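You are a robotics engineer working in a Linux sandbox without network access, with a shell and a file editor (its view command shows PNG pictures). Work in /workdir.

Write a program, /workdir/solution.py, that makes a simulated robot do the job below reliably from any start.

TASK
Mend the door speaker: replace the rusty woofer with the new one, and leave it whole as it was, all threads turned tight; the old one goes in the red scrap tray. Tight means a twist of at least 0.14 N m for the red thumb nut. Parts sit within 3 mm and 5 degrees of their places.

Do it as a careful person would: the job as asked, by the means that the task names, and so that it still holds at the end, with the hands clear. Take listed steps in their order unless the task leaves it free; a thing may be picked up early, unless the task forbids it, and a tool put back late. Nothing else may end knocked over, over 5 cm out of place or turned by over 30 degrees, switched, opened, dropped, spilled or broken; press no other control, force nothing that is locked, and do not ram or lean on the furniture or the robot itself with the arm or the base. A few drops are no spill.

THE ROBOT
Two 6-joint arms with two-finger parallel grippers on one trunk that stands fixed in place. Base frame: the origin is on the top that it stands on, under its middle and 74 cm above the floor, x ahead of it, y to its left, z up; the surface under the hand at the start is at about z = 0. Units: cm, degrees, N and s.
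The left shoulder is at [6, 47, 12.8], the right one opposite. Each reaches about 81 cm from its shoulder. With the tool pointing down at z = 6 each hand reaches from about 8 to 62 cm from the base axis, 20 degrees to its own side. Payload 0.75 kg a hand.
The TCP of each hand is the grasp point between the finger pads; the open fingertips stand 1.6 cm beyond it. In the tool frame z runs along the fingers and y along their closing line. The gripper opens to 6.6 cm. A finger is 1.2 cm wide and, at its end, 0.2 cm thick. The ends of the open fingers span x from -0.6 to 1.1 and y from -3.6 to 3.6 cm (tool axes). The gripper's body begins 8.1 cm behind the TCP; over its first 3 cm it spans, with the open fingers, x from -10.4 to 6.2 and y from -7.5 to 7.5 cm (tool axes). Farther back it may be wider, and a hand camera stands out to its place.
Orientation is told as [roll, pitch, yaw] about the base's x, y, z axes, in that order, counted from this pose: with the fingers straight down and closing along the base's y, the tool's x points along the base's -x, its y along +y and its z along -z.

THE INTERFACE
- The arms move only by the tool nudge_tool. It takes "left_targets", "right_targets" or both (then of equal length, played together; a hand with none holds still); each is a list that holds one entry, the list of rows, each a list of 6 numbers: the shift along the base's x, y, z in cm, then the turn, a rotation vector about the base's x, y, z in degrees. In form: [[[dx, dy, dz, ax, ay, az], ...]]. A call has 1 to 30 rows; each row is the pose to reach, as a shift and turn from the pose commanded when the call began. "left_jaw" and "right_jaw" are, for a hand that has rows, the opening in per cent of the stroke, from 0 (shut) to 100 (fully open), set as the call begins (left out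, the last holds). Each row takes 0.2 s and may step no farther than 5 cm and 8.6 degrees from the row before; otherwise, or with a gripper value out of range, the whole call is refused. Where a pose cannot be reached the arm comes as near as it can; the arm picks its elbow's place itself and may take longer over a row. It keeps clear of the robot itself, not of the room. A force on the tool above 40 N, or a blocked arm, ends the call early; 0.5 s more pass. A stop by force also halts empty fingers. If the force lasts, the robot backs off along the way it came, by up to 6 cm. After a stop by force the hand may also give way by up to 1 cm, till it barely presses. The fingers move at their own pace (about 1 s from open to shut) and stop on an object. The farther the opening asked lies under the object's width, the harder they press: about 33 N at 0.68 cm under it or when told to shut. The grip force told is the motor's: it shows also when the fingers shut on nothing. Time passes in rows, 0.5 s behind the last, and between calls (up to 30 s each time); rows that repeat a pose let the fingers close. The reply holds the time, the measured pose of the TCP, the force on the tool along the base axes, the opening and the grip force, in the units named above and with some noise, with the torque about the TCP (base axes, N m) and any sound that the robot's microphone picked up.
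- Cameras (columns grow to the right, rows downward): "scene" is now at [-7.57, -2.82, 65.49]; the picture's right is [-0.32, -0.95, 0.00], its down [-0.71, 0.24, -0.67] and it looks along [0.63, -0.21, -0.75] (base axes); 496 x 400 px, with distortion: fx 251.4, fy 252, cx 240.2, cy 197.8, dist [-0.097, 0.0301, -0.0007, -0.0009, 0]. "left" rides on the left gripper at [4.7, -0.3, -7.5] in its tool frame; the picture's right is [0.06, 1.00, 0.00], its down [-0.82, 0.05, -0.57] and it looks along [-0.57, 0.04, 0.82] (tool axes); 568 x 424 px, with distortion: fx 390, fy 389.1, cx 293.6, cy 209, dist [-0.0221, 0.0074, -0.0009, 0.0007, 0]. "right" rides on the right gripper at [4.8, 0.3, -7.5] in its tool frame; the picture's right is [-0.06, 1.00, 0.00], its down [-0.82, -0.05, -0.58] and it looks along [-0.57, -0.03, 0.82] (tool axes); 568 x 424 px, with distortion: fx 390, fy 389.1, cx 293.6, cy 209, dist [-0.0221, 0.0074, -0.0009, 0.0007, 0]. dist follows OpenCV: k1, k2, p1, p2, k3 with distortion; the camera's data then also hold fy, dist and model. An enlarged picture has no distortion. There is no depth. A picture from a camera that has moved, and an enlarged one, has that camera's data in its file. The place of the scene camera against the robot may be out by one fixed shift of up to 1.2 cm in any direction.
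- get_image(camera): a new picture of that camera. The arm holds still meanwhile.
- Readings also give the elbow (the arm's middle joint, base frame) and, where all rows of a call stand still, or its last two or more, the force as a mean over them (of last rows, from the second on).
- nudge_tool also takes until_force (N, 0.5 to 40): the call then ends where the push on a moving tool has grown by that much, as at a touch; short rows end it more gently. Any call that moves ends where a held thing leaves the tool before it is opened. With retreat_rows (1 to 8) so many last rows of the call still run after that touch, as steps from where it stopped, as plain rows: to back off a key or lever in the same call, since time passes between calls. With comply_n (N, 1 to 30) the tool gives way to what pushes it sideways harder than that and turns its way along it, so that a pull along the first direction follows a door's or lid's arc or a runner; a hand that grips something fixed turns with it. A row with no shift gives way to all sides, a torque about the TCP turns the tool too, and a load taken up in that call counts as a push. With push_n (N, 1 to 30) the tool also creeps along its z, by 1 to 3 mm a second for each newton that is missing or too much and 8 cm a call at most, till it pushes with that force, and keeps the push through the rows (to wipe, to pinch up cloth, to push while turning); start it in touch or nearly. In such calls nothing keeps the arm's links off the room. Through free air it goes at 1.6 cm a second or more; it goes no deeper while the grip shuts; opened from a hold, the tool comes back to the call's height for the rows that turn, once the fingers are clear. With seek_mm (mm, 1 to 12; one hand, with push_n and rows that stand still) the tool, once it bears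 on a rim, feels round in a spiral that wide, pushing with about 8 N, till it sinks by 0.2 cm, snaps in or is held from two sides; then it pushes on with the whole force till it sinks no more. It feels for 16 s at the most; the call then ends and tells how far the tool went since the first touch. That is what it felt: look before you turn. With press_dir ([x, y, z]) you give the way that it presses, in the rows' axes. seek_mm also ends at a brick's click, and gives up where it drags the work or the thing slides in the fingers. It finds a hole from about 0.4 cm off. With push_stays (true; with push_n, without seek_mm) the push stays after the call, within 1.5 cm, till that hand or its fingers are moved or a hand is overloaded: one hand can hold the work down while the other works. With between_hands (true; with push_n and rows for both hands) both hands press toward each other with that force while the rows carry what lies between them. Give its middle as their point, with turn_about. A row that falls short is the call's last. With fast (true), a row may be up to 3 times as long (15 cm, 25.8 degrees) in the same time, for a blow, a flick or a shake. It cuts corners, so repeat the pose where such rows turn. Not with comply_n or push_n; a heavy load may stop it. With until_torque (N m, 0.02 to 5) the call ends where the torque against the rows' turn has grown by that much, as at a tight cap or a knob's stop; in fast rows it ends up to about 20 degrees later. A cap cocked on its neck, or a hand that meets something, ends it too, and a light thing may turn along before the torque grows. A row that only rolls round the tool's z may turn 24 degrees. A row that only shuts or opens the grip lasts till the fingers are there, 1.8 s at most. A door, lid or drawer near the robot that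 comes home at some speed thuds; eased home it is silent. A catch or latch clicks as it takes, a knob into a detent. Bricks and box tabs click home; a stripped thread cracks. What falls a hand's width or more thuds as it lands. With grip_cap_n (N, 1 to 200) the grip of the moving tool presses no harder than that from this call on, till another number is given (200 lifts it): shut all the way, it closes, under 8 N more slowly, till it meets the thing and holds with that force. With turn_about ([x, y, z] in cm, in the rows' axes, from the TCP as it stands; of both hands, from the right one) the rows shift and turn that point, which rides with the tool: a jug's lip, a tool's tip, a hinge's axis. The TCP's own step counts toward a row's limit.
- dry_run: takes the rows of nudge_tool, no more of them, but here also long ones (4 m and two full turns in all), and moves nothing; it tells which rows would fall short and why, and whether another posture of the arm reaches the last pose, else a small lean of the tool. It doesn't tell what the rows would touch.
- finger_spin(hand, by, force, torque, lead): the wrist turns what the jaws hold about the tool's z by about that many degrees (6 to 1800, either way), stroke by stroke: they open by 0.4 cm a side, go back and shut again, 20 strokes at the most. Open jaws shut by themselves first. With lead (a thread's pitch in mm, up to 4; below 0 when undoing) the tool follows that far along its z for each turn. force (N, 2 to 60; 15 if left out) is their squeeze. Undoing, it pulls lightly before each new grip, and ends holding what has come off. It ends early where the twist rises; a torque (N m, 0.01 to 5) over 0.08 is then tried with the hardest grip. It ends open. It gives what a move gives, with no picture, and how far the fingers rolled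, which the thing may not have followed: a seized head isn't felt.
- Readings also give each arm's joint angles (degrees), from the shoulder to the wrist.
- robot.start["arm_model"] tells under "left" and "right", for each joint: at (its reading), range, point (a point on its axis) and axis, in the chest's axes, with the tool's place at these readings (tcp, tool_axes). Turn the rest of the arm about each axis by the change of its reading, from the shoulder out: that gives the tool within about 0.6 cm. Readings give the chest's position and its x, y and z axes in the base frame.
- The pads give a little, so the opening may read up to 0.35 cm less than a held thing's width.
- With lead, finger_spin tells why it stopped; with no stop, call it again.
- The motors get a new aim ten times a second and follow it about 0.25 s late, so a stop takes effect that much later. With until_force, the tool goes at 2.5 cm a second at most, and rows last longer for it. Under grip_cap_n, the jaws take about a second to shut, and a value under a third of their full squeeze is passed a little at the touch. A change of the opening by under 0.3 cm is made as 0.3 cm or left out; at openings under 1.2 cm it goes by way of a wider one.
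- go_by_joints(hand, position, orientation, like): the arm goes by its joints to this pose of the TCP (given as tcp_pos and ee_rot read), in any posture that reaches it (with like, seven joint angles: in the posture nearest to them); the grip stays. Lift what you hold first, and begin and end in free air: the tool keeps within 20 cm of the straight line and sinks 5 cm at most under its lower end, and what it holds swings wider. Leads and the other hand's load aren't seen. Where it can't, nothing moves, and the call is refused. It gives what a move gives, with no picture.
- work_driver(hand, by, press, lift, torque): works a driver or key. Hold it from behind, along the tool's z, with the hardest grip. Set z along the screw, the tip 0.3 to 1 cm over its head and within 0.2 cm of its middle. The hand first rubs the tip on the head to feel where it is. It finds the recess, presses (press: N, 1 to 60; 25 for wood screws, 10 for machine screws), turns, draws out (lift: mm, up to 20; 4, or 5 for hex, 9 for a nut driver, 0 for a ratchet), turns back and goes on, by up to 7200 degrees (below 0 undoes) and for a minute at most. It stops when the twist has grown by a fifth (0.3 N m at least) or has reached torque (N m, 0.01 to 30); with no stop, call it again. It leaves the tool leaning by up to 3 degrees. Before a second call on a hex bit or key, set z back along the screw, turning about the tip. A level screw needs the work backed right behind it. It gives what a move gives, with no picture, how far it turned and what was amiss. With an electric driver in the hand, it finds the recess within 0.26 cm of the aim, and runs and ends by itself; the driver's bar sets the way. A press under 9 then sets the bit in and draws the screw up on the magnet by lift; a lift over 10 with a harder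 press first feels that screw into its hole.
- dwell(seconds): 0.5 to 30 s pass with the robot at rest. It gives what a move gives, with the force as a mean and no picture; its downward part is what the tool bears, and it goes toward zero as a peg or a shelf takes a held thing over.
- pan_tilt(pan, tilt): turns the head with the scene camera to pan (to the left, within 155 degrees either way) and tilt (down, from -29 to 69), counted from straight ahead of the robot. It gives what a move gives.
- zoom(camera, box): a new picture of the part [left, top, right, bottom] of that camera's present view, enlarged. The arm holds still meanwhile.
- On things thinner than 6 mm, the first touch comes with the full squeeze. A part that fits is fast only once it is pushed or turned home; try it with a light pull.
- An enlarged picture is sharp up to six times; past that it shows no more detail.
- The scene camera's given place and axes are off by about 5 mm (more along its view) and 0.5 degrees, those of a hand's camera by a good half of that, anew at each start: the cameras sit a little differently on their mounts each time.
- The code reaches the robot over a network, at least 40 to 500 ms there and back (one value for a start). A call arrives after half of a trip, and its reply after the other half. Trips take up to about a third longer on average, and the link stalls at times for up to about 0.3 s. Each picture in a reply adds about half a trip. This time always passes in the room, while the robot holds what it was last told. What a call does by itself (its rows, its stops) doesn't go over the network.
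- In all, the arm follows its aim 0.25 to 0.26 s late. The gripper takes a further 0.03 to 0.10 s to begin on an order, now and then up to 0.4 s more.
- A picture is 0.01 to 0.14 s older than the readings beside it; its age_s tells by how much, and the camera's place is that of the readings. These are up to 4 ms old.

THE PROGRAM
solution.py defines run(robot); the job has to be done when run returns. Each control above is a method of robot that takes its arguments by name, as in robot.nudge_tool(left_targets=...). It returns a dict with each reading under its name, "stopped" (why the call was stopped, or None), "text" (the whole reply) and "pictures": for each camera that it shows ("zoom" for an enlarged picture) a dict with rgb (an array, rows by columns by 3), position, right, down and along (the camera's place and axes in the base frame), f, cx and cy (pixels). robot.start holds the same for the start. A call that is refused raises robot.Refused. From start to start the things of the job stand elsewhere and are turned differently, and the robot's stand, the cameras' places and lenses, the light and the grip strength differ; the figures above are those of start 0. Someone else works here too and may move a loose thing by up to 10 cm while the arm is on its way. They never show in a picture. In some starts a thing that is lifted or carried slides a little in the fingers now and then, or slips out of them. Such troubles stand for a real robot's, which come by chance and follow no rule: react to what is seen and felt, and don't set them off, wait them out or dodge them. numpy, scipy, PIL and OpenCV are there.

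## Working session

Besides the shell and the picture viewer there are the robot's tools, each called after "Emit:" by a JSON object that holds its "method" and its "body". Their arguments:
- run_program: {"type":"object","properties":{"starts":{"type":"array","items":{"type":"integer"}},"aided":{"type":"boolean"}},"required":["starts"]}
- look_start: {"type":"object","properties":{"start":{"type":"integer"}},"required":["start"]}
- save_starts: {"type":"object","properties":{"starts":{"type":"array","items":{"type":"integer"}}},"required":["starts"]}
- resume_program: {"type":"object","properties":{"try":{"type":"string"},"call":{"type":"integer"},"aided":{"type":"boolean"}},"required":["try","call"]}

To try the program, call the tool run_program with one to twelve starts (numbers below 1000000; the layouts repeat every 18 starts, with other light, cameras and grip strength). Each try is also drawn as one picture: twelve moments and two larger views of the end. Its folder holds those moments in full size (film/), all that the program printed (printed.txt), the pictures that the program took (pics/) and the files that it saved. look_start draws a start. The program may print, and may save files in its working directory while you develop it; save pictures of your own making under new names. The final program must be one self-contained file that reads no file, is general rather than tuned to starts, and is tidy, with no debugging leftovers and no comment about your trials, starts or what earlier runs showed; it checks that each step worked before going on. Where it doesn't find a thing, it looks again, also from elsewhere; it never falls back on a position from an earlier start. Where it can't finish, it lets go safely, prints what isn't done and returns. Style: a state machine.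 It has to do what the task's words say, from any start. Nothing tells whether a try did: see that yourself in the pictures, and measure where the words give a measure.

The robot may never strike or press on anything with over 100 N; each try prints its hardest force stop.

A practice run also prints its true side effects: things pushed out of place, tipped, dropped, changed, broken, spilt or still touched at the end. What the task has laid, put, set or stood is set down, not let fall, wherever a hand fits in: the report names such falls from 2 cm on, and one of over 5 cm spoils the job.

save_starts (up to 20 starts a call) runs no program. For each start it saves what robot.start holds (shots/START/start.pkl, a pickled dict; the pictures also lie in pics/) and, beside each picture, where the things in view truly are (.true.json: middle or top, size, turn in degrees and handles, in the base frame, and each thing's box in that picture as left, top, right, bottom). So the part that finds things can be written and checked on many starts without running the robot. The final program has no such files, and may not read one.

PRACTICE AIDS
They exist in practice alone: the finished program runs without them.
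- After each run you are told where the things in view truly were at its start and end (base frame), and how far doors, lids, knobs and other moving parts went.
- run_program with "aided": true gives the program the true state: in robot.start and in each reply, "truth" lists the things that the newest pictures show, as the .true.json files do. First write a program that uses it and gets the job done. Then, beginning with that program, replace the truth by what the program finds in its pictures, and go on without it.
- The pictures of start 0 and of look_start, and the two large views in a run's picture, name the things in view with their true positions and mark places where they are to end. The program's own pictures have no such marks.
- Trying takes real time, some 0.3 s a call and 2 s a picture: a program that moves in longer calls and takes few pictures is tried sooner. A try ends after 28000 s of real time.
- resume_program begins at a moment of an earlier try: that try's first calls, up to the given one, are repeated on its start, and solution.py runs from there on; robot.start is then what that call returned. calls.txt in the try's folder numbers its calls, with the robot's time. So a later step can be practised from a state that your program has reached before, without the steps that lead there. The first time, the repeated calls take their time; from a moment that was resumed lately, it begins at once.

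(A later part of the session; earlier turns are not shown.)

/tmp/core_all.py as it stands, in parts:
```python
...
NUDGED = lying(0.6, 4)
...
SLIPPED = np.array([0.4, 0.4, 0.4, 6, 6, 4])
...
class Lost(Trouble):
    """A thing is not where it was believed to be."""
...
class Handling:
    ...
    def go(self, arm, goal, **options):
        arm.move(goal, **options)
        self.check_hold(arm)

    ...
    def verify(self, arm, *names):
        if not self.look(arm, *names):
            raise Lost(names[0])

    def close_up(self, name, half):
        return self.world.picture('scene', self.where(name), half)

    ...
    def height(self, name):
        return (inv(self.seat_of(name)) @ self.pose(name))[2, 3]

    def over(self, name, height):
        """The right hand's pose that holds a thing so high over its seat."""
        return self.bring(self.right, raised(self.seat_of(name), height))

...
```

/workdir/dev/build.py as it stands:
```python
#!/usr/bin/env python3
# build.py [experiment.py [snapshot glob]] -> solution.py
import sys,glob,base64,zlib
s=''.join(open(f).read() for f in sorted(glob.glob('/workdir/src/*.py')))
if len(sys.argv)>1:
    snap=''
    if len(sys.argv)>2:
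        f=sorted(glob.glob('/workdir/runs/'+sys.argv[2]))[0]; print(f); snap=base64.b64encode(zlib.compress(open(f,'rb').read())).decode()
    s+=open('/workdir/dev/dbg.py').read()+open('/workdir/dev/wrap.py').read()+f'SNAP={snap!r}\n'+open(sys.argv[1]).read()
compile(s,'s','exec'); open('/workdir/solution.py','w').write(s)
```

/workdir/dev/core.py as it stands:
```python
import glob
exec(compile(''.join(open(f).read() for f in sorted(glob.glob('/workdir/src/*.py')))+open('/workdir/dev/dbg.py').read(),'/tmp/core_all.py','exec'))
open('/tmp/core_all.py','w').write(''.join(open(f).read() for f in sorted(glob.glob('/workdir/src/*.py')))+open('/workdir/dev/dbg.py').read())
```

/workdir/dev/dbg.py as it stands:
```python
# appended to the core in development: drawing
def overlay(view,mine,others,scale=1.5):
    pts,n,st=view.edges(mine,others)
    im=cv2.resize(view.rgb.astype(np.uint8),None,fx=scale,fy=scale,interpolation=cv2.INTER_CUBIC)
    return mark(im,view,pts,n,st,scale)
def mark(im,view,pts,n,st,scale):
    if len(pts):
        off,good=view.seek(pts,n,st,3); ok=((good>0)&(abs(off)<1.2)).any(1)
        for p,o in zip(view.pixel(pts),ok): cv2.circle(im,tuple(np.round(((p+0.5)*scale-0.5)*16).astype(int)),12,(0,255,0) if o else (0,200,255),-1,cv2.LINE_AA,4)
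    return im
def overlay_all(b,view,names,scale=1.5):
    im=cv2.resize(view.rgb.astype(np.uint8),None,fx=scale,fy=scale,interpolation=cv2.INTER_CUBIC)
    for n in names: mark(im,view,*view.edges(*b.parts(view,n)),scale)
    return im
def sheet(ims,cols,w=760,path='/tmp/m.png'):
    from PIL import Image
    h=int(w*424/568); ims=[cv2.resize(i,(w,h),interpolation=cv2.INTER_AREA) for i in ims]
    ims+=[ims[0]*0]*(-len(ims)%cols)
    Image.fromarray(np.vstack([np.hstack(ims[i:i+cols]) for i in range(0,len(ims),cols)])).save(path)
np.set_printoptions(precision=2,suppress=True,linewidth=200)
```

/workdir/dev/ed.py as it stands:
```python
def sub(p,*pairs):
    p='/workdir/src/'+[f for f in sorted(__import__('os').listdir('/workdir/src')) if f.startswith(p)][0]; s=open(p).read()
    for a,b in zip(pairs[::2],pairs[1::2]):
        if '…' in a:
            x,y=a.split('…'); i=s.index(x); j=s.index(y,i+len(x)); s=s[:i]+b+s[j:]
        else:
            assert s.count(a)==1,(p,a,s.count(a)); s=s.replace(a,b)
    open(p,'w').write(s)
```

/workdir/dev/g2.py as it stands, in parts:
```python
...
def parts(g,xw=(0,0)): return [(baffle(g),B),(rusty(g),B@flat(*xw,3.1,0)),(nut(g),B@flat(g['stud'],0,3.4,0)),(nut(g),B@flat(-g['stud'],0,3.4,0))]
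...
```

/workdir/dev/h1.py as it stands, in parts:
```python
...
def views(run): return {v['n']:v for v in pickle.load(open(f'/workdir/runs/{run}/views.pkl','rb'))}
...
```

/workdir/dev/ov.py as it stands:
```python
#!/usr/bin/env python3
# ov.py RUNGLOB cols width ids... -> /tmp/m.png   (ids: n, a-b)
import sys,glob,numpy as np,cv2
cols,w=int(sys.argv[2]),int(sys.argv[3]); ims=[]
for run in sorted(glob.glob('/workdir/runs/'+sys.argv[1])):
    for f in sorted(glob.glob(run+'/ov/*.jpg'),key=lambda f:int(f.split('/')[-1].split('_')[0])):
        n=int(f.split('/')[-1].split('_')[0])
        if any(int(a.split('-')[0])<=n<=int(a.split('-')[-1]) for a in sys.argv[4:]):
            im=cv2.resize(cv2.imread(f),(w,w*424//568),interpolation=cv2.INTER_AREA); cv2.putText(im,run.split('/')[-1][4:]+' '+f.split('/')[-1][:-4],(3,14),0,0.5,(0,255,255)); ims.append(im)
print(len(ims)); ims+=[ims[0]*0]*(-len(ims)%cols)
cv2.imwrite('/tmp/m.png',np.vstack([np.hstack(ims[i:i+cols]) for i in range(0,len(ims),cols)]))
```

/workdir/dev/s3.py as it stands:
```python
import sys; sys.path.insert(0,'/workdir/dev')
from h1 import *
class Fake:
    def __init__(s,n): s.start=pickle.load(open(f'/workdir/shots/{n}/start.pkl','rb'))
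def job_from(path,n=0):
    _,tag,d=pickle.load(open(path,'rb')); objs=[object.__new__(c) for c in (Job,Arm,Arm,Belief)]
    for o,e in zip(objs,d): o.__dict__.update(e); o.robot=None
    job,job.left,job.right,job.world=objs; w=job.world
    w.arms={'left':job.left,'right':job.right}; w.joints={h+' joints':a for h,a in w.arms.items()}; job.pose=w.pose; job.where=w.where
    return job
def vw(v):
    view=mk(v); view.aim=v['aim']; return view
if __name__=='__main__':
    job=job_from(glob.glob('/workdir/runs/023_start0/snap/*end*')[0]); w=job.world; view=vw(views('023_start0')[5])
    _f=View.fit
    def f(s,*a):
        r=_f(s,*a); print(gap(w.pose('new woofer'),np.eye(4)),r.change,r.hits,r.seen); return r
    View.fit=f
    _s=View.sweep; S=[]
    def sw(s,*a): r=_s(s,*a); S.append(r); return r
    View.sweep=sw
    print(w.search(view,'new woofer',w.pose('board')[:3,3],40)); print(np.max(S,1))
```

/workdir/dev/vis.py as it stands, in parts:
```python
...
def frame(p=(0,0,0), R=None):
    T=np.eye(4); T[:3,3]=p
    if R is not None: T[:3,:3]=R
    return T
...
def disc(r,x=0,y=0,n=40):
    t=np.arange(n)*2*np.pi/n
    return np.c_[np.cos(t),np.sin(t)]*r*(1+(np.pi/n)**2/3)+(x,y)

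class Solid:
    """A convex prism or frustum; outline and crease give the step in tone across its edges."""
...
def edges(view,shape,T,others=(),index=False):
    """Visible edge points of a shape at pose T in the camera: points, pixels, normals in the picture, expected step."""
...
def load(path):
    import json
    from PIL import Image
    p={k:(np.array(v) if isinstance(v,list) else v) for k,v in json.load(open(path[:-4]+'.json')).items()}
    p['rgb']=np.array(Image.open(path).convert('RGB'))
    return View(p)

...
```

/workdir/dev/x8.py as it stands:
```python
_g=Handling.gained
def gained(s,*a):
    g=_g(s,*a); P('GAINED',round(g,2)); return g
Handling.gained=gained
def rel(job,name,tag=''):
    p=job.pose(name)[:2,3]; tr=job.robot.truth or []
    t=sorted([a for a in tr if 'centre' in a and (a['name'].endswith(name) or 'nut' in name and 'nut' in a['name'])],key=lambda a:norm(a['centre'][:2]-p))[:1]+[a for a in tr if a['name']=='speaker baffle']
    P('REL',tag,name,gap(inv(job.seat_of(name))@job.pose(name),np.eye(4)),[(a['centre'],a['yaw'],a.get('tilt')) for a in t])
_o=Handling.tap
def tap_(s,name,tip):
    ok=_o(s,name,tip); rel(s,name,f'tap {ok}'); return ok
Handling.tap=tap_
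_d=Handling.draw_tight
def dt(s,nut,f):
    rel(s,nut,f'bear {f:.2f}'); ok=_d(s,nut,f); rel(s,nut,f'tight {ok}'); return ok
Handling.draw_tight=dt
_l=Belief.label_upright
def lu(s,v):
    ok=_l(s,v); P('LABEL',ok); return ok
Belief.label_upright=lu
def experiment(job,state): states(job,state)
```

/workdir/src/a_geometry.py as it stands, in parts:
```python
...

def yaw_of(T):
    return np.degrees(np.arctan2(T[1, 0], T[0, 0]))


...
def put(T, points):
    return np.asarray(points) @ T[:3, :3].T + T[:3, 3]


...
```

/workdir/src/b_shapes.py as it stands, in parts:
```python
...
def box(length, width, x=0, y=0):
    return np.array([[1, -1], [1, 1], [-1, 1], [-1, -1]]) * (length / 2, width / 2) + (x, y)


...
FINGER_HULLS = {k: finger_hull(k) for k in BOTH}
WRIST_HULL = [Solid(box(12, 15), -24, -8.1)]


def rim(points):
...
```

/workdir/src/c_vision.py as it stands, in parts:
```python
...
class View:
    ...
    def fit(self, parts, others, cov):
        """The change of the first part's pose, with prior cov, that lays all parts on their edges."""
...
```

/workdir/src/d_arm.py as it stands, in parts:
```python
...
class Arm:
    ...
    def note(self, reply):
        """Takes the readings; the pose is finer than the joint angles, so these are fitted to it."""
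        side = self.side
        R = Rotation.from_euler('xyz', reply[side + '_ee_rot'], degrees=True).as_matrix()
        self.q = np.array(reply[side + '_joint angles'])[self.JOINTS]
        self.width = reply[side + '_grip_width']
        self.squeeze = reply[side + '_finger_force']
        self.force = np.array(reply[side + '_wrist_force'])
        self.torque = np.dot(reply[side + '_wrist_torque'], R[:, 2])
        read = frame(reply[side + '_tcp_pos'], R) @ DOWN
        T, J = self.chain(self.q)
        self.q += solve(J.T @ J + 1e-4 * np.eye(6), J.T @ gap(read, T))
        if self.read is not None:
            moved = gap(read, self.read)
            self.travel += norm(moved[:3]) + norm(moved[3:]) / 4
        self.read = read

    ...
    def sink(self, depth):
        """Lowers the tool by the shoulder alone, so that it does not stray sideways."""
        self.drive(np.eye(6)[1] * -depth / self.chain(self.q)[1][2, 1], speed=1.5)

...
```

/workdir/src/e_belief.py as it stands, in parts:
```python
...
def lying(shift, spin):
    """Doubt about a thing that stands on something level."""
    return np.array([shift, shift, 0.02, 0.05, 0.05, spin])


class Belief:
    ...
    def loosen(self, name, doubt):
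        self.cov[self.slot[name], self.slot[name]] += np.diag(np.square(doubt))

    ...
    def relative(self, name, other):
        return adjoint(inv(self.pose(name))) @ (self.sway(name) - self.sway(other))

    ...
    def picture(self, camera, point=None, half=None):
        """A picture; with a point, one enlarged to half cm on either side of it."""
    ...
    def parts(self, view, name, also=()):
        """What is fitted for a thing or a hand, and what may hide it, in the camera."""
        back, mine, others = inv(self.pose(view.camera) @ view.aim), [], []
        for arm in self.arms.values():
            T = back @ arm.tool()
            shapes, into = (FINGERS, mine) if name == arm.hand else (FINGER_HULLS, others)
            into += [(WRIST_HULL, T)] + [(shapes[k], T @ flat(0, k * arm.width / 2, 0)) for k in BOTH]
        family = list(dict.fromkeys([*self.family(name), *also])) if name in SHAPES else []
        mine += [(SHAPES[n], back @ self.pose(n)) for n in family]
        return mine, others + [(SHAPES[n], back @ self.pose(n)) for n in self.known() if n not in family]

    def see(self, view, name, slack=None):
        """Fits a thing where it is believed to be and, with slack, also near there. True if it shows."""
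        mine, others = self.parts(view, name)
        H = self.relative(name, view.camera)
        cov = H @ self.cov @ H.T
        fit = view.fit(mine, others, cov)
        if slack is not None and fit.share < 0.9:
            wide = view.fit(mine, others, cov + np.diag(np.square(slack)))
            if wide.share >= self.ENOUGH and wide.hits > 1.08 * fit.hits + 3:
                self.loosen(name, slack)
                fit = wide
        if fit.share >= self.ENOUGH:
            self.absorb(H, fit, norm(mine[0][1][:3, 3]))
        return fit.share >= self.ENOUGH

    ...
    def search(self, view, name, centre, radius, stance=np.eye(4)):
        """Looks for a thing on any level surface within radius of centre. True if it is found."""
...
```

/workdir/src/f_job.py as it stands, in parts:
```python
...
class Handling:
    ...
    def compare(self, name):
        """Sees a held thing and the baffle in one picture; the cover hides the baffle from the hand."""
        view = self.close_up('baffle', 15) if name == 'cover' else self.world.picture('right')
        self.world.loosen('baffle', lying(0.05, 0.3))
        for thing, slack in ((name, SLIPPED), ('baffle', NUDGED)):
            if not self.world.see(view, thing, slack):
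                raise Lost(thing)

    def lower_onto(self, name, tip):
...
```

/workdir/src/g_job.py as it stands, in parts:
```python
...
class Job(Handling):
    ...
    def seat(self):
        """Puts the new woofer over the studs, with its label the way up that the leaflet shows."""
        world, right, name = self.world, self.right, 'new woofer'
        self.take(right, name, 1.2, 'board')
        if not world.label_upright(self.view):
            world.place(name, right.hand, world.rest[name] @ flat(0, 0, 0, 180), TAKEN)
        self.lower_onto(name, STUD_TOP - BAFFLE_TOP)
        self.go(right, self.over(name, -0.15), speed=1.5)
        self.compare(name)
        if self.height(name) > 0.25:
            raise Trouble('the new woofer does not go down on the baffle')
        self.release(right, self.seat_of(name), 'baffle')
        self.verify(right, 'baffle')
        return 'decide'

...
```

```bash
cd /workdir && sed -n '/^=== start_nut call 311/,/^REL tight False/p' runs/029_start13/out.txt | grep -v "stops so far" | grep -v "^ *miss" | sed "s/np.float64//g; s/  */ /g" | cut -c1-200 | sed -n '20,75p'
```

```text
 326 t600.1 nudge_ r {'rows': 2, 'to': [-0.0, 0.0, -0.32, -0.04, -0.1, -0.01]} p [33.67, -17.06, 8.62] [-1.5, -1.1, -166.9] F [7.5, 7.4, -0.2] Tz 0.04 w 2.03 32.8 
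 327 t602.1 nudge_ r {'rows': 6, 'to': [-0.15, -0.14, -2.19, -2.23, 2.19, 0.13]} p [33.63, -17.12, 7.68] [-1.1, -1.7, -167.0] F [2.4, 1.7, 5.0] Tz -0.02 w 2.03 32.9 
 328 t603.5 nudge_ r {'rows': 3, 'to': [0.07, 0.06, -0.25, -0.0, 0.0, -0.03]} p [33.63, -17.12, 7.68] [-1.1, -1.7, -167.0] F [0.3, 2.0, 9.6] Tz 0.04 w 2.03 32.8 
REL tap True right nut [ 0.04 -0.05 0.55 -0.25 -0.39 -0. ] [([33.6, -16.8, 6.3], 0.0, 0), ([33.6, -10.0, 3.5], -90.0, 0)]
 see 329 right right nut: ok 54/63 d[ 0. -0. 0. 0.08 -0.02 -0. ] 54/64 d[ 0. -0. -0. 0.35 0.13 -0.11] -> right hand [ -0.01 0.02 2.46 -0.39 -0.57 -61.59]
 see 329 right baffle: ok 94/120 d[ 0.03 -0.05 0.02 -0.03 0. -0.25] 96/122 d[ 0.05 -0.09 -0.03 -0.09 0.02 -0.4 ] -> [ 33.62 -9.65 1.17 0.05 0.14 -89.71]
 330 t608.6 nudge_ r {'rows': 16, 'to': [0.16, 0.08, 0.97, 2.32, -1.99, 47.45], 'until_torque': 0.2} p [33.63, -17.1, 7.62] [-1.9, -0.2, -119.1] F [3.5, 2.6, -0.9] Tz 0.05 w 2.03 32.6 
=== tighten call 330 t 608.6 offsets [ 1.24 0.44 -0.34 -1.51 -1.07 1.21] [-0.01 0.15 0.34 -0.9 1.14 0.19]
 331 t610.0 nudge_ r {'rows': 2, 'to': [0.0, 0.0, 0.0, 0.0, 0.0, 0.0], 'right_jaw': 48.484848484848484} p [33.65, -17.12, 7.62] [-1.8, -0.2, -119.4] F [2.5, 1.5, -0.2] Tz 0.02 w 3.23 0.1 
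 332 t613.9 nudge_ r {'rows': 16, 'to': [0.02, 0.0, 0.01, -0.35, 0.72, -29.91]} p [33.68, -17.18, 7.62] [-1.3, -1.2, -149.9] F [-1.8, -1.7, -1.8] Tz -0.06 w 3.23 0.1 
 see 333 right baffle: ok 196/250 d[-0.02 0.03 0.01 -0.09 0.02 0.02] 194/249 d[-0.02 0.03 0.02 -0.1 0.03 0.01] -> [ 33.63 -9.64 1.17 0.03 0.17 -89.7 ]
 334 t616.4 nudge_ r {'rows': 2, 'to': [0.0, 0.0, 0.0, 0.0, 0.0, 0.0], 'right_jaw': 0.0} p [33.69, -17.06, 7.65] [-1.5, -0.9, -149.5] F [3.4, 4.1, 2.8] Tz -0.02 w 2.03 33.2 
 335 t620.4 nudge_ r {'rows': 16, 'to': [0.04, 0.06, -0.04, 0.41, -1.13, 30.03], 'until_torque': 0.2} p [33.65, -17.07, 7.6] [-1.7, -0.1, -118.7] F [1.8, 2.1, -0.2] Tz 0.07 w 2.03 32.8 
 336 t621.8 nudge_ r {'rows': 2, 'to': [0.0, 0.0, 0.0, 0.0, 0.0, 0.0], 'right_jaw': 48.484848484848484} p [33.73, -17.06, 7.59] [-1.6, 0.1, -118.8] F [3.4, 3.9, 0.4] Tz 0.05 w 3.23 0.1 
 337 t625.8 nudge_ r {'rows': 16, 'to': [0.04, 0.0, 0.01, -0.17, 0.86, -29.95]} p [33.74, -17.17, 7.57] [-1.3, -0.8, -149.7] F [0.1, -0.7, -1.5] Tz -0.04 w 3.23 0.0 
 see 338 right baffle: ok 193/253 d[ 0.06 0. 0.02 -0.09 0.03 -0. ] 193/254 d[ 0.06 0. 0.02 -0.09 0.03 -0.01] -> [ 33.63 -9.68 1.18 0.02 0.19 -89.71]
 339 t627.7 nudge_ r {'rows': 2, 'to': [-0.14, -0.07, -0.01, -0.47, 0.13, -0.38]} p [33.72, -17.15, 7.58] [-1.2, -0.7, -149.6] F [5.9, 5.0, 1.5] Tz 0.0 w 3.23 0.1 
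 340 t629.1 nudge_ r {'rows': 2, 'to': [0.0, 0.0, 0.0, 0.0, 0.0, 0.0], 'right_jaw': 0.0} p [33.68, -17.13, 7.61] [-1.3, -0.8, -149.6] F [-0.4, 0.4, 0.4] Tz 0.02 w 2.03 33.0 
 341 t633.1 nudge_ r {'rows': 16, 'to': [0.08, 0.0, -0.05, 0.49, -1.02, 30.47], 'until_torque': 0.2} p [33.64, -17.17, 7.52] [-1.5, -0.1, -118.7] F [0.0, 2.2, 0.2] Tz 0.06 w 2.03 33.0 
 342 t634.5 nudge_ r {'rows': 2, 'to': [0.0, 0.0, 0.0, 0.0, 0.0, 0.0], 'right_jaw': 48.484848484848484} p [33.7, -17.17, 7.52] [-1.4, 0.1, -118.8] F [3.7, 3.4, -0.3] Tz 0.01 w 3.23 0.0 
 343 t638.5 nudge_ r {'rows': 16, 'to': [0.02, -0.04, -0.02, -0.06, 0.82, -30.0]} p [33.75, -17.16, 7.53] [-1.3, -0.5, -149.2] F [3.8, 5.3, 1.6] Tz 0.0 w 3.23 0.0 
 see 344 right baffle: ok 191/253 d[ 0.06 0.01 0.02 -0.05 0.01 -0.07] 186/253 d[ 0.06 0.01 0.01 -0.08 0.02 -0.12] -> [ 33.64 -9.71 1.18 0.01 0.21 -89.77]
 345 t640.5 nudge_ r {'rows': 2, 'to': [-0.17, -0.02, -0.01, -0.26, 0.29, -0.01]} p [33.7, -17.16, 7.52] [-1.4, -0.6, -149.2] F [2.0, 2.0, -0.7] Tz -0.01 w 3.23 0.1 
 346 t641.8 nudge_ r {'rows': 2, 'to': [0.0, 0.0, 0.0, 0.0, 0.0, 0.0], 'right_jaw': 0.0} p [33.68, -17.18, 7.52] [-1.4, -0.7, -149.2] F [2.7, 2.7, -0.9] Tz 0.0 w 2.03 33.1 
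 347 t645.4 nudge_ r {'rows': 16, 'to': [0.15, 0.01, -0.07, 0.5, -1.09, 29.89], 'until_torque': 0.2} p [33.52, -17.22, 7.45] [0.8, 1.4, 1.7] F [-1.6, -2.3, 0.2] Tz 0.0 w 2.03 33.1 stopped in row 12 (r
 > stopped in row 12 (right hand): the torque grew by the amount asked; the commanded pose is now the measured one
 348 t646.9 nudge_ r {'rows': 2, 'to': [0.0, 0.0, 0.0, 0.0, 0.0, 0.0], 'right_jaw': 48.484848484848484} p [33.56, -17.23, 7.46] [0.8, 1.3, 2.0] F [3.0, 2.8, 2.2] Tz 0.01 w 3.23 0.0 
 349 t649.9 nudge_ r {'rows': 11, 'to': [0.04, -0.01, 0.01, -0.82, 4.94, -150.85]} p [33.54, -17.16, 7.22] [-1.8, -0.5, -149.2] F [5.5, 7.5, 0.8] Tz 0.02 w 3.23 0.0 
 see 350 right baffle: ok 191/247 d[ 0.02 -0. 0.03 -0.03 0.01 -0. ] 191/247 d[ 0.02 -0. 0.03 -0.04 0.01 -0.01] -> [ 33.64 -9.72 1.19 0. 0.22 -89.77]
 351 t651.9 nudge_ r {'rows': 2, 'to': [0.12, 0.19, 0.25, 0.13, -0.33, 0.03]} p [33.69, -17.16, 7.33] [-1.6, -0.3, -149.0] F [2.4, 3.1, 0.0] Tz 0.01 w 3.23 0.0 
 352 t653.1 nudge_ r {'rows': 2, 'to': [-0.06, -0.04, 0.16, -0.45, 0.13, -0.13]} p [33.61, -17.22, 7.32] [-1.4, -0.4, -149.0] F [-0.6, -1.3, -4.8] Tz 0.0 w 3.23 0.1 
 353 t654.2 nudge_ r {'rows': 2, 'to': [-0.08, -0.07, -0.59, -1.45, 1.28, -0.16]} p [33.52, -17.29, 7.51] [-1.1, -1.3, -149.4] F [-6.1, -7.7, -1.0] Tz 0.02 w 3.23 0.0 
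 354 t655.4 nudge_ r {'rows': 2, 'to': [0.18, 0.05, -0.14, 0.53, -0.42, 0.14]} p [33.6, -17.16, 7.46] [-1.3, -1.2, -149.0] F [-3.9, -2.5, 1.8] Tz -0.02 w 3.23 0.0 
 355 t656.8 nudge_ r {'rows': 2, 'to': [0.0, 0.0, 0.0, 0.0, 0.0, 0.0], 'right_jaw': 0.0} p [33.63, -17.18, 7.45] [-1.2, -1.2, -148.9] F [-7.0, -8.3, 0.3] Tz 0.02 w 2.04 33.3 
REL bear 0.06 right nut [ 0. 0. 0.24 -0. 0. -0. ] [([33.6, -16.9, 6.1], -101.0, 0), ([33.6, -10.1, 3.5], -90.0, 0)]
 356 t657.8 nudge_ r {'rows': 1, 'to': [-0.09, -0.17, 0.46, 0.24, 0.03, -0.04]} p [33.64, -17.19, 7.45] [-1.3, -1.2, -148.9] F [2.5, 2.9, -1.2] Tz 0.03 w 2.03 32.6 
 357 t659.0 nudge_ r {'rows': 1, 'to': [0.0, 0.0, 0.0, -0.15, 0.4, -14.99]} p [33.64, -17.2, 7.44] [-1.0, -1.6, -163.3] F [2.6, 3.5, -0.6] Tz 0.01 w 2.03 32.9 
 358 t660.0 nudge_ r {'rows': 1, 'to': [0.0, 0.0, 0.0, -0.15, 0.4, -14.99]} p [33.64, -17.21, 7.44] [-0.6, -1.8, -178.4] F [0.2, 0.7, -3.3] Tz 0.04 w 2.03 33.5 
 359 t660.9 nudge_ r {'rows': 1, 'to': [0.0, 0.0, 0.0, -0.15, 0.4, -14.99]} p [33.64, -17.24, 7.43] [-0.2, -2.0, 166.7] F [5.5, 7.6, 4.5] Tz 0.06 w 2.03 32.6 
 360 t661.9 nudge_ r {'rows': 1, 'to': [0.0, 0.0, 0.0, -0.15, 0.4, -14.99]} p [33.64, -17.25, 7.43] [0.2, -2.0, 151.7] F [5.4, 6.4, 2.7] Tz 0.08 w 2.03 33.2 
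 361 t662.9 nudge_ r {'rows': 1, 'to': [0.0, 0.0, 0.0, -0.15, 0.4, -14.99]} p [33.64, -17.26, 7.43] [0.7, -1.9, 136.9] F [5.9, 6.8, 3.3] Tz 0.08 w 2.03 32.9 
 362 t663.9 nudge_ r {'rows': 1, 'to': [0.0, 0.0, 0.0, -0.15, 0.4, -14.99]} p [33.63, -17.26, 7.42] [1.1, -1.6, 121.6] F [3.4, 5.0, 3.6] Tz 0.1 w 2.03 32.8 
 363 t665.1 nudge_ r {'rows': 1, 'to': [0.0, 0.0, 0.0, -0.15, 0.4, -14.99]} p [33.62, -17.27, 7.42] [1.4, -1.2, 106.3] F [6.4, 5.3, 6.5] Tz 0.1 w 2.03 33.3 
 364 t666.1 nudge_ r {'rows': 1, 'to': [0.0, 0.0, 0.0, -0.15, 0.4, -14.99]} p [33.61, -17.27, 7.42] [1.6, -0.9, 91.5] F [1.8, 3.5, 0.3] Tz 0.04 w 2.03 32.9 
 365 t667.2 nudge_ r {'rows': 1, 'to': [0.0, 0.0, 0.0, -0.15, 0.4, -14.99]} p [33.6, -17.27, 7.41] [1.7, -0.4, 76.3] F [3.0, 3.5, 2.2] Tz 0.0 w 2.03 33.0 
 366 t668.2 nudge_ r {'rows': 1, 'to': [0.0, 0.0, 0.0, -0.15, 0.4, -14.99]} p [33.59, -17.27, 7.41] [1.6, 0.0, 61.5] F [4.2, 3.9, 1.3] Tz 0.02 w 2.03 32.9 
 367 t669.2 nudge_ r {'rows': 1, 'to': [0.0, 0.0, 0.0, -0.15, 0.4, -14.99]} p [33.57, -17.26, 7.41] [1.5, 0.4, 46.8] F [3.9, 6.8, -0.5] Tz 0.06 w 2.03 33.3 
 368 t670.3 nudge_ r {'rows': 1, 'to': [0.0, 0.0, 0.0, -0.15, 0.4, -14.99]} p [33.56, -17.25, 7.4] [1.2, 0.7, 31.3] F [4.5, 5.7, 0.2] Tz 0.03 w 2.03 32.9 
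 369 t671.4 nudge_ r {'rows': 1, 'to': [0.0, 0.0, 0.0, -0.15, 0.4, -14.99]} p [33.55, -17.24, 7.4] [0.9, 1.0, 16.3] F [2.6, 3.2, -2.4] Tz 0.05 w 2.03 33.4 
 370 t672.4 nudge_ r {'rows': 1, 'to': [0.0, 0.0, 0.0, -0.15, 0.4, -14.99]} p [33.55, -17.24, 7.4] [0.6, 1.2, 1.8] F [-1.9, 0.4, -5.4] Tz 0.08 w 2.03 33.3 
 371 t673.5 nudge_ r {'rows': 1, 'to': [0.0, 0.0, 0.0, -0.15, 0.4, -14.99]} p [33.5, -17.28, 7.41] [0.1, 1.4, -13.6] F [-3.0, -2.3, -5.3] Tz 0.03 w 2.03 32.9 
 372 t674.5 nudge_ r {'rows': 1, 'to': [0.0, 0.0, 0.0, -0.15, 0.4, -14.99]} p [33.51, -17.29, 7.4] [-0.3, 1.4, -28.4] F [1.4, 3.0, -4.5] Tz 0.02 w 2.03 32.6 
 373 t675.4 nudge_ r {'rows': 1, 'to': [0.0, 0.0, 0.0, -0.15, 0.4, -14.99]} p [33.51, -17.29, 7.39] [-0.6, 1.1, -43.5] F [-0.8, -1.4, -4.3] Tz 0.0 w 2.03 33.2 
 374 t676.4 nudge_ r {'rows': 1, 'to': [0.0, 0.0, 0.0, -0.15, 0.4, -14.99]} p [33.49, -17.31, 7.39] [-1.0, 0.9, -58.3] F [-5.2, -2.9, -7.5] Tz 0.09 w 2.03 33.2 
 375 t677.4 nudge_ r {'rows': 1, 'to': [0.0, 0.0, 0.0, -0.15, 0.4, -14.99]} p [33.47, -17.31, 7.39] [-1.3, 0.6, -73.3] F [-3.5, -2.7, -4.9] Tz 0.06 w 2.03 33.2 
 376 t678.4 nudge_ r {'rows': 1, 'to': [0.0, 0.0, 0.0, -0.15, 0.4, -14.99]} p [33.46, -17.32, 7.4] [-1.5, 0.2, -88.4] F [-7.1, -7.0, -8.1] Tz 0.01 w 2.03 32.6 
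```

```bash
cd /workdir && cat dev/jumps.py; python3 dev/jumps.py '02[0-8]_*' | tail; grep -h -E "see [0-9]+ (right|left) .* -> (right|left) hand" runs/029_*/out.txt | sed "s/  */ /g" | awk -F'd\\[' 'NF>2' | sed 's/ d\[[^]]*\]//' | awk '{print}' | python3 -c "
import sys,re,numpy as np
for l in sys.stdin:
    m=re.search(r'(\d+)/(\d+) (\d+)/(\d+) d\[([^]]*)\]',l)
    if m and int(m[3])>1.08*int(m[1])+3:
        d=np.array(m[5].split(),float)
        if np.abs(d[:3]).max()>0.2 or np.abs(d[3:]).max()>2.5: print(l.strip()[:170])
"
```

```text
#!/usr/bin/env python3
# things that moved in truth while no hand was near
import sys,glob,pickle,numpy as np
for f in sorted(sum((glob.glob(f'/workdir/runs/{g}/log.pkl') for g in sys.argv[1:]),[])):
    try: L=pickle.load(open(f,'rb'))
    except Exception: continue
    last={}; H=None
    for e in L:
        if not isinstance(e,tuple) or len(e)!=4: break
        n,name,k,r=e
        if 'right_tcp_pos' in r: H=[np.array(r[h+'_tcp_pos']) for h in('left','right')]; t=r['time_s']
        for a in r.get('truth') or []:
            if 'centre' not in a or 'nut' in a['name']: continue
            p=np.array(a['centre']); nm=a['name']
            if nm in last and np.linalg.norm(p-last[nm][0])>1.0 and H and min(np.linalg.norm(h-p) for h in H)>8:
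                print(f.split('/')[-2],nm,'calls',last[nm][1],n,'t',t,last[nm][0],'->',p,a.get('yaw'),'hands',H)
            last[nm]=(p,n)
see 47 left new woofer: ok 13/192 175/200 d[-0.01 -0.01 -0.41 -0.12 0.05 3.39] -> left hand [ 0.03 0. 4.86 0.11 0.06 85.99]
see 271 right new woofer: ok 23/184 174/192 d[-0.01 0.02 -0.46 0.12 0.09 0.23] -> right hand [ -0.02 0. 4.84 0.13 -0.26 -89.96]
see 89 right cover: ok 41/54 51/55 d[ 0.13 0.1 -0.46 -0.4 0.09 -0.02] -> right hand [-0.83 0.09 7.81 -0.88 1.75 0.54]
see 580 right cover: ok 21/62 60/69 d[-0.04 0.05 -0.4 -0.16 0.33 -0.02] -> right hand [ 0.05 -0.01 8.23 0.12 0.39 0.24]
see 78 right cover: ok 49/59 56/60 d[ 0.09 0.15 -0.42 -0.15 -0.06 -0.23] -> right hand [-0.79 -0.01 7.91 -0.02 1.19 0.43]
see 56 left new woofer: ok 12/191 180/205 d[-0.01 -0.01 -0.44 -0.06 -0.11 1.53] -> left hand [-0.13 0. 4.83 -0.33 -0.5 88.26]
see 266 right rusty woofer: ok 16/187 169/199 d[-0. -0.02 -0.62 -0.27 -0.08 -0.06] -> right hand [-0.06 -0. 5.08 0.2 0.01 90.12]
```

```bash
cd /workdir && grep -h "SEARCH.*False" runs/029_*/out.txt | sort | uniq -c; ls runs/029_start13/ov | sed -n '20,36p' | tr '\n' ' '; python3 dev/ov.py '029_start13' 2 700 102 104 106
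```

```text
      1 SEARCH 104 scene tray False 
      1 SEARCH 105 scene tray False 
      1 SEARCH 106 scene tray False 
      1 SEARCH 93 scene tray False 
      1 SEARCH 95 scene tray False 
      1 SEARCH 96 scene tray False 
      1 SEARCH 97 scene tray False 
      2 SEARCH 99 scene tray False 
045_left.jpg 050_left.jpg 057_left.jpg 058_scene.jpg 062_left.jpg 072_right.jpg 074_right.jpg 087_right.jpg 089_scene.jpg 091_right.jpg 096_right.jpg 103_right.jpg 104_scene.jpg 106_scene.jpg 110_right.jpg 112_right.jpg 117_right.jpg 2
```

View /tmp/m.png

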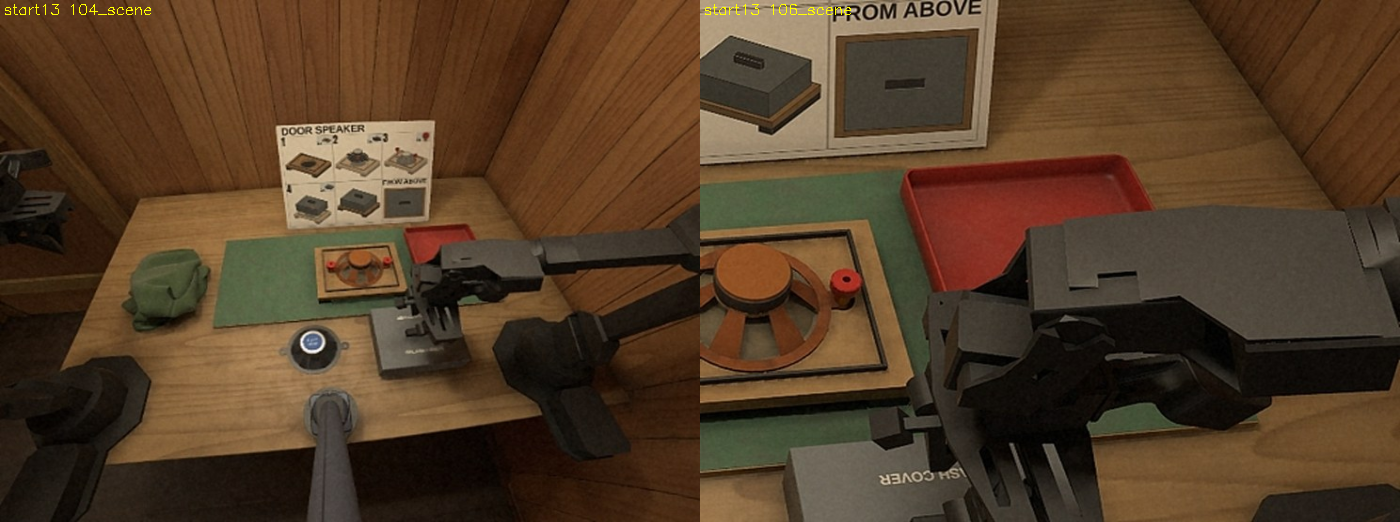

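```bash
cd /workdir && python3 - <<'E'
import sys; sys.path.insert(0,'/workdir/dev')
from ed import sub
sub('a',"""def yaw_of(T):""","""def aimed(start, end):
    return frame(start, Rotation.align_vectors([end - start], [(0, 0, 1)])[0].as_matrix())


def yaw_of(T):""")
sub('b',"WRIST_HULL = [Solid(box(12, 15), -24, -8.1)]\n","WRIST_HULL = [Solid(box(12, 15), -24, -8.1)]\nLINK_HULL = [Solid(disc(5, n=8), -4, 34)]\n")
sub('d',"""        self.width = reply""","""        self.elbow = np.array(reply[side + '_elbow'])
        self.width = reply""")
sub('e',"""        family = list(dict""","""            others += [(LINK_HULL, back @ aimed(arm.elbow, end)) for end in (arm.shoulder, put(arm.read, (0, 0, -20)))]
        family = list(dict""")
sub('f',"""        view = self.close_up('baffle', 15) if name == 'cover' else self.world.picture('right')
        self.world.loosen('baffle', lying(0.05, 0.3))
        for thing, slack in ((name, SLIPPED), ('baffle', NUDGED)):
            if not self.world.see(view, thing, slack):
                raise Lost(thing)
""","""        self.verify(self.right, name)
        view = self.close_up('baffle', 15) if name == 'cover' else self.view
        self.world.loosen('baffle', lying(0.05, 0.3))
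        if name == 'cover':
            self.world.see(view, name, SLIPPED)
        if not self.world.see(view, 'baffle', NUDGED):
            raise Lost('baffle')
""")
sub('g',"""        self.go(right, self.over(name, -0.15), speed=1.5)
""","""        self.go(right, self.over(name, 0.2), speed=1.5)
        right.sink(self.height(name) + 0.25)
""")
E
python3 - <<'E'
import sys; sys.path.insert(0,'/workdir/dev')
from s3 import *
job=job_from(sorted(glob.glob('/workdir/runs/029_start13/snap/106*'))[0]); w=job.world
L=pickle.load(open('/workdir/runs/029_start13/log.pkl','rb'))
r=[l[3] for l in L[:106] if 'right_elbow' in l[3]][-1]
for h,a in w.arms.items(): a.elbow=np.array(r[h+'_elbow'])
for v in views('029_start13'):
    if v['n'] in (104,106):
        view=vw(v)
        for n in ('tray','baffle','cover','new woofer'):
            H=w.relative(n,'scene'); f=view.fit(*w.parts(view,n),H@w.cov@H.T+np.diag(NUDGED**2)); print(v['n'],n,f.hits,f.seen)
E
python3 dev/build.py dev/x8.py
```

```text
Traceback (most recent call last):
  File "<stdin>", line 8, in <module>
TypeError: 'int' object is not subscriptable
```

```bash
cd /workdir && cat dev/h1.py | head -20; python3 - <<'E'
import sys; sys.path.insert(0,'/workdir/dev')
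from s3 import *
job=job_from(sorted(glob.glob('/workdir/runs/029_start13/snap/106*'))[0]); w=job.world
L=pickle.load(open('/workdir/runs/029_start13/log.pkl','rb'))
r=[l[3] for l in L[:106] if 'right_elbow' in l[3]][-1]
for h,a in w.arms.items(): a.elbow=np.array(r[h+'_elbow'])
V=views('029_start13')
for k in (104,106):
        view=vw(V[k])
        for n in ('tray','baffle','cover','new woofer'):
            H=w.relative(n,'scene'); f=view.fit(*w.parts(view,n),H@w.cov@H.T+np.diag(NUDGED**2)); print(k,n,f.hits,f.seen)
E
```

```text
import sys,pickle; sys.path.insert(0,'/workdir/dev')
from core import *
def mk(v):
    p=dict(rgb=cv2.imdecode(v['png'],1),right=v['told'][:3,0],down=v['told'][:3,1],along=v['told'][:3,2],position=v['told'][:3,3],f=v['focal'][0],fy=v['focal'][1],cx=v['centre'][0],cy=v['centre'][1],dist=v['dist'])
    return View(v['cam'],p)
def views(run): return {v['n']:v for v in pickle.load(open(f'/workdir/runs/{run}/views.pkl','rb'))}
if __name__=='__main__':
  ims=[]
  for run,ns in (('020_start0',(271,278,291)),('021_start0',(308,364,374))):
    V=views(run)
    for n in ns:
        v=V[n]; view=mk(v); T=v['seen'][-1][2]['right hand']; w=v['arms']['right'][2]
        im=(255*(view.rgb/255)**0.6).astype(np.uint8).copy()
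        for k in BOTH:
            for s,c in zip(FINGER_HULLS[k],((255,255,0),(0,255,255),(255,0,255),(0,255,0))):
                P=put(T@flat(0,k*w/2,0),s.corners); m=len(P)//2
                pts=np.vstack([P[i]+np.linspace(0,1,200)[:,None]*(P[i+m]-P[i]) for i in range(m)]+[P[o+i]+np.linspace(0,1,200)[:,None]*(P[o+(i+1)%m]-P[o+i]) for i in range(m) for o in (0,m)]); pts=pts[pts[:,2]>0.5]
                u=view.pixel(pts).clip(-3000,3000).astype(np.int32); cv2.polylines(im,[cv2.convexHull(u)],True,c,1)
        ims.append(im)
  sheet(ims,3,600)
104 tray 0 0
104 baffle 576 985
104 cover 233 289
104 new woofer 260 322
106 tray 0 0
106 baffle 486 513
106 cover 58 65
106 new woofer 0 0
```

```bash
cd /workdir && python3 - <<'E'
import sys; sys.path.insert(0,'/workdir/dev')
from ed import sub
sub('e',"""            H = self.relative(name, view.camera)
            fit = view.fit(*self.parts(view, name), H @ self.cov @ H.T)
            found.append((fit.hits * fit.share * (fit.share >= self.ENOUGH), self.rest[name]))
""","""            H, (mine, others) = self.relative(name, view.camera), self.parts(view, name)
            fit = view.fit(mine, others, H @ self.cov @ H.T)
            shows = fit.share >= self.ENOUGH and fit.hits > 0.3 * len(view.edges(mine, [])[0])
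            found.append((fit.hits * fit.share * shows, self.rest[name]))
""")
sub('b',"disc(5, n=8)","disc(4.5, n=8)")
E
cat dev/s4.py | head -30; timeout 500 python3 dev/s4.py 2>&1 | tail -20; python3 dev/build.py dev/x8.py
```

```text
import sys,json,time; sys.path.insert(0,'/workdir/dev')
from s3 import *
_l=Belief.likely; L=[]
def lk(s,*a): r=_l(s,*a); L.append(r); return r
Belief.likely=lk
for n in map(int,sys.argv[1:]):
    rb=Fake(n); job=Job(rb); w=job.world; view=View('scene',rb.start['pictures']['scene']); view.aim=np.eye(4)
    tr={a['name']:a for a in json.load(open(f'/workdir/shots/{n}/pics/000_scene.true.json'))['things']}
    out=[]; t0=time.time()
    for name,key,c,rad in (('board','green work board',(33,-10),22),('baffle','speaker baffle',None,40),('tray','red scrap tray',None,40),('new woofer','new woofer',None,40)):
        if name=='baffle': w.place('baffle',None,w.pose('board'),FIRM); w.place('cover','baffle',SEATS['cover'],FIRM)
        del L[:]; ok=w.search(view,name,c or w.pose('board')[:3,3],rad)
        if key not in tr: out.append(f'{name} notruth {ok}'); continue
        t=np.array(tr[key]['centre'][:2]); rank=[i for i,p in enumerate(L[0]) if norm(p[1][:2]-t)<3.5]
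        fine=[(l[0][0],norm(l[0][1][:2]-t)<3.5) for l in L[1:]]
        e=(w.pose(name)[:2,3]-t).round(1) if ok else None; dy=round((yaw_of(w.pose(name))-tr[key]['yaw']+45)%90-45) if ok else None
        out.append(f"{name[:5]} {e} {dy} r{rank[:1]} {max([s for s,k in fine if k]+[0]):.2f}/{max([s for s,k in fine if not k]+[0]):.2f}")
        if not ok and name=='board': break
    print(n,' | '.join(out),round(time.time()-t0))
```

```bash
cd /workdir && timeout 550 python3 dev/s4.py 0 1 2 3 4 5 6 7 8 9 10 11 12 13 14 15 16 17 2>&1 | cut -c1-200
```

```text
0 board [ 1.2 -1.3] 0 r[1] 0.33/0.34 | baffl [ 1.1 -1. ] 0 r[0] 0.49/0.35 | tray [ 0.6 -1.2] 0 r[0] 0.96/0.44 | new w [ 0.7 -1.1] 0 r[0] 0.62/0.51 7
1 board [ 0.6 -1.1] -1 r[1] 0.30/0.32 | baffl [ 0.4 -1.1] 0 r[0] 0.51/0.37 | tray [ 0.4 -1.3] 0 r[0] 0.97/0.43 | new w [ 0.7 -1.2] 0 r[0] 0.61/0.53 7
2 board [ 0.2 -0.2] 0 r[0] 0.28/0.28 | baffl [ 0.1 -0.6] 0 r[1] 0.50/0.35 | tray [ 0.3 -1.8] 0 r[0] 0.98/0.42 | new w [ 0.3 -1.3] -1 r[5] 0.56/0.54 7
3 board [ 0.5 -0.2] 0 r[0] 0.32/0.31 | baffl [ 0.4 -0.7] 0 r[0] 0.50/0.39 | tray [ 1.6 -0.9] 0 r[0] 0.96/0.40 | new w [ 1.2 -0.4] 0 r[0] 0.60/0.50 7
4 board [1.  1.1] 0 r[1] 0.30/0.33 | baffl [1.  0.6] 1 r[0] 0.50/0.38 | tray [ 1.3 -0.6] 1 r[0] 0.96/0.40 | new w [1. 0.] 0 r[3] 0.50/0.52 7
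5 board [0.1 0.8] 0 r[1] 0.32/0.33 | baffl [-0.1  0.7] 0 r[1] 0.50/0.39 | tray [0.1 0.7] 0 r[0] 0.96/0.40 | new w [-0.3  0.7] 1 r[4] 0.55/0.50 7
6 board [ 0.8 -1.5] 0 r[1] 0.32/0.31 | baffl [ 0.7 -1.8] 0 r[1] 0.51/0.38 | tray [ 2.  -3.3] 0 r[0] 0.99/0.44 | new w [ 0.6 -2.2] 0 r[0] 0.60/0.56 7
7 board [ 0.9 -0.3] 1 r[1] 0.33/0.32 | baffl [ 0.9 -0.5] 1 r[0] 0.52/0.39 | tray [ 1.3 -0.1] 1 r[0] 0.98/0.44 | new w [0.6 0.3] 0 r[2] 0.65/0.51 8
8 board [-0.5  1. ] 0 r[0] 0.26/0.29 | baffl [-0.5  0.9] 0 r[1] 0.50/0.38 | tray [-0.3  0.7] 0 r[0] 0.95/0.42 | new w [-0.5  0.7] 0 r[10] 0.48/0.51 8
9 board [-0.3  1.1] 0 r[0] 0.34/0.32 | baffl [-0.2  0.7] 0 r[0] 0.48/0.41 | tray [-0.1  0.4] 0 r[0] 0.97/0.40 | new w [-0.3  0.9] -1 r[3] 0.63/0.47 7
10 board [-0.1  1. ] 1 r[0] 0.33/0.33 | baffl [-0.2  1. ] 0 r[0] 0.49/0.34 | tray [-0.1  0.9] 0 r[0] 0.95/0.40 | new w [-0.4  1. ] 1 r[1] 0.59/0.49 8
11 board [-0.4  1.3] 0 r[1] 0.30/0.31 | baffl [-0.4  0.7] 0 r[0] 0.51/0.39 | tray [-1.4  0.6] 0 r[0] 0.98/0.42 | new w [-1.   0.9] -1 r[3] 0.56/0.51 8
12 board [-1.6  0.5] 0 r[1] 0.34/0.32 | baffl [-1.5  0. ] 0 r[1] 0.53/0.35 | tray [-1.5 -0.1] 0 r[0] 0.97/0.41 | new w [-1.4  0.1] 0 r[0] 0.65/0.47 8
13 board [-0.5  0.6] 1 r[0] 0.31/0.29 | baffl [-0.5  0.4] 1 r[1] 0.56/0.40 | tray [-0.2 -0.5] 1 r[0] 0.98/0.41 | new w [-0.5 -0.2] 1 r[8] 0.57/0.54 8
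14 board [-0.3 -0.4] 1 r[0] 0.32/0.33 | baffl [-0.4 -0.6] 0 r[0] 0.52/0.34 | tray [-0.2 -1.8] 0 r[0] 0.98/0.41 | new w [-0.4 -1.3] 0 r[0] 0.60/0.50 8
15 board [ 1.2 -0. ] 0 r[1] 0.32/0.31 | baffl [ 1.2 -0.3] 0 r[1] 0.50/0.40 | tray [ 0.3 -0.5] 0 r[0] 0.97/0.40 | new w [ 0.5 -0.1] -1 r[0] 0.59/0.50 8
16 board [1.  0.3] -1 r[0] 0.29/0.31 | baffl [0.9 0.3] -1 r[0] 0.53/0.41 | tray [0.1 0.3] -1 r[0] 0.97/0.39 | new w [0.6 0.2] 0 r[6] 0.58/0.52 8
17 board [-0.3  0.6] 0 r[0] 0.34/0.32 | baffl [-0.4  0.5] 0 r[1] 0.53/0.36 | tray [-0.3 -0.4] 0 r[0] 0.95/0.38 | new w [-0.2 -0.4] -1 r[0] 0.57/0.45 8
```

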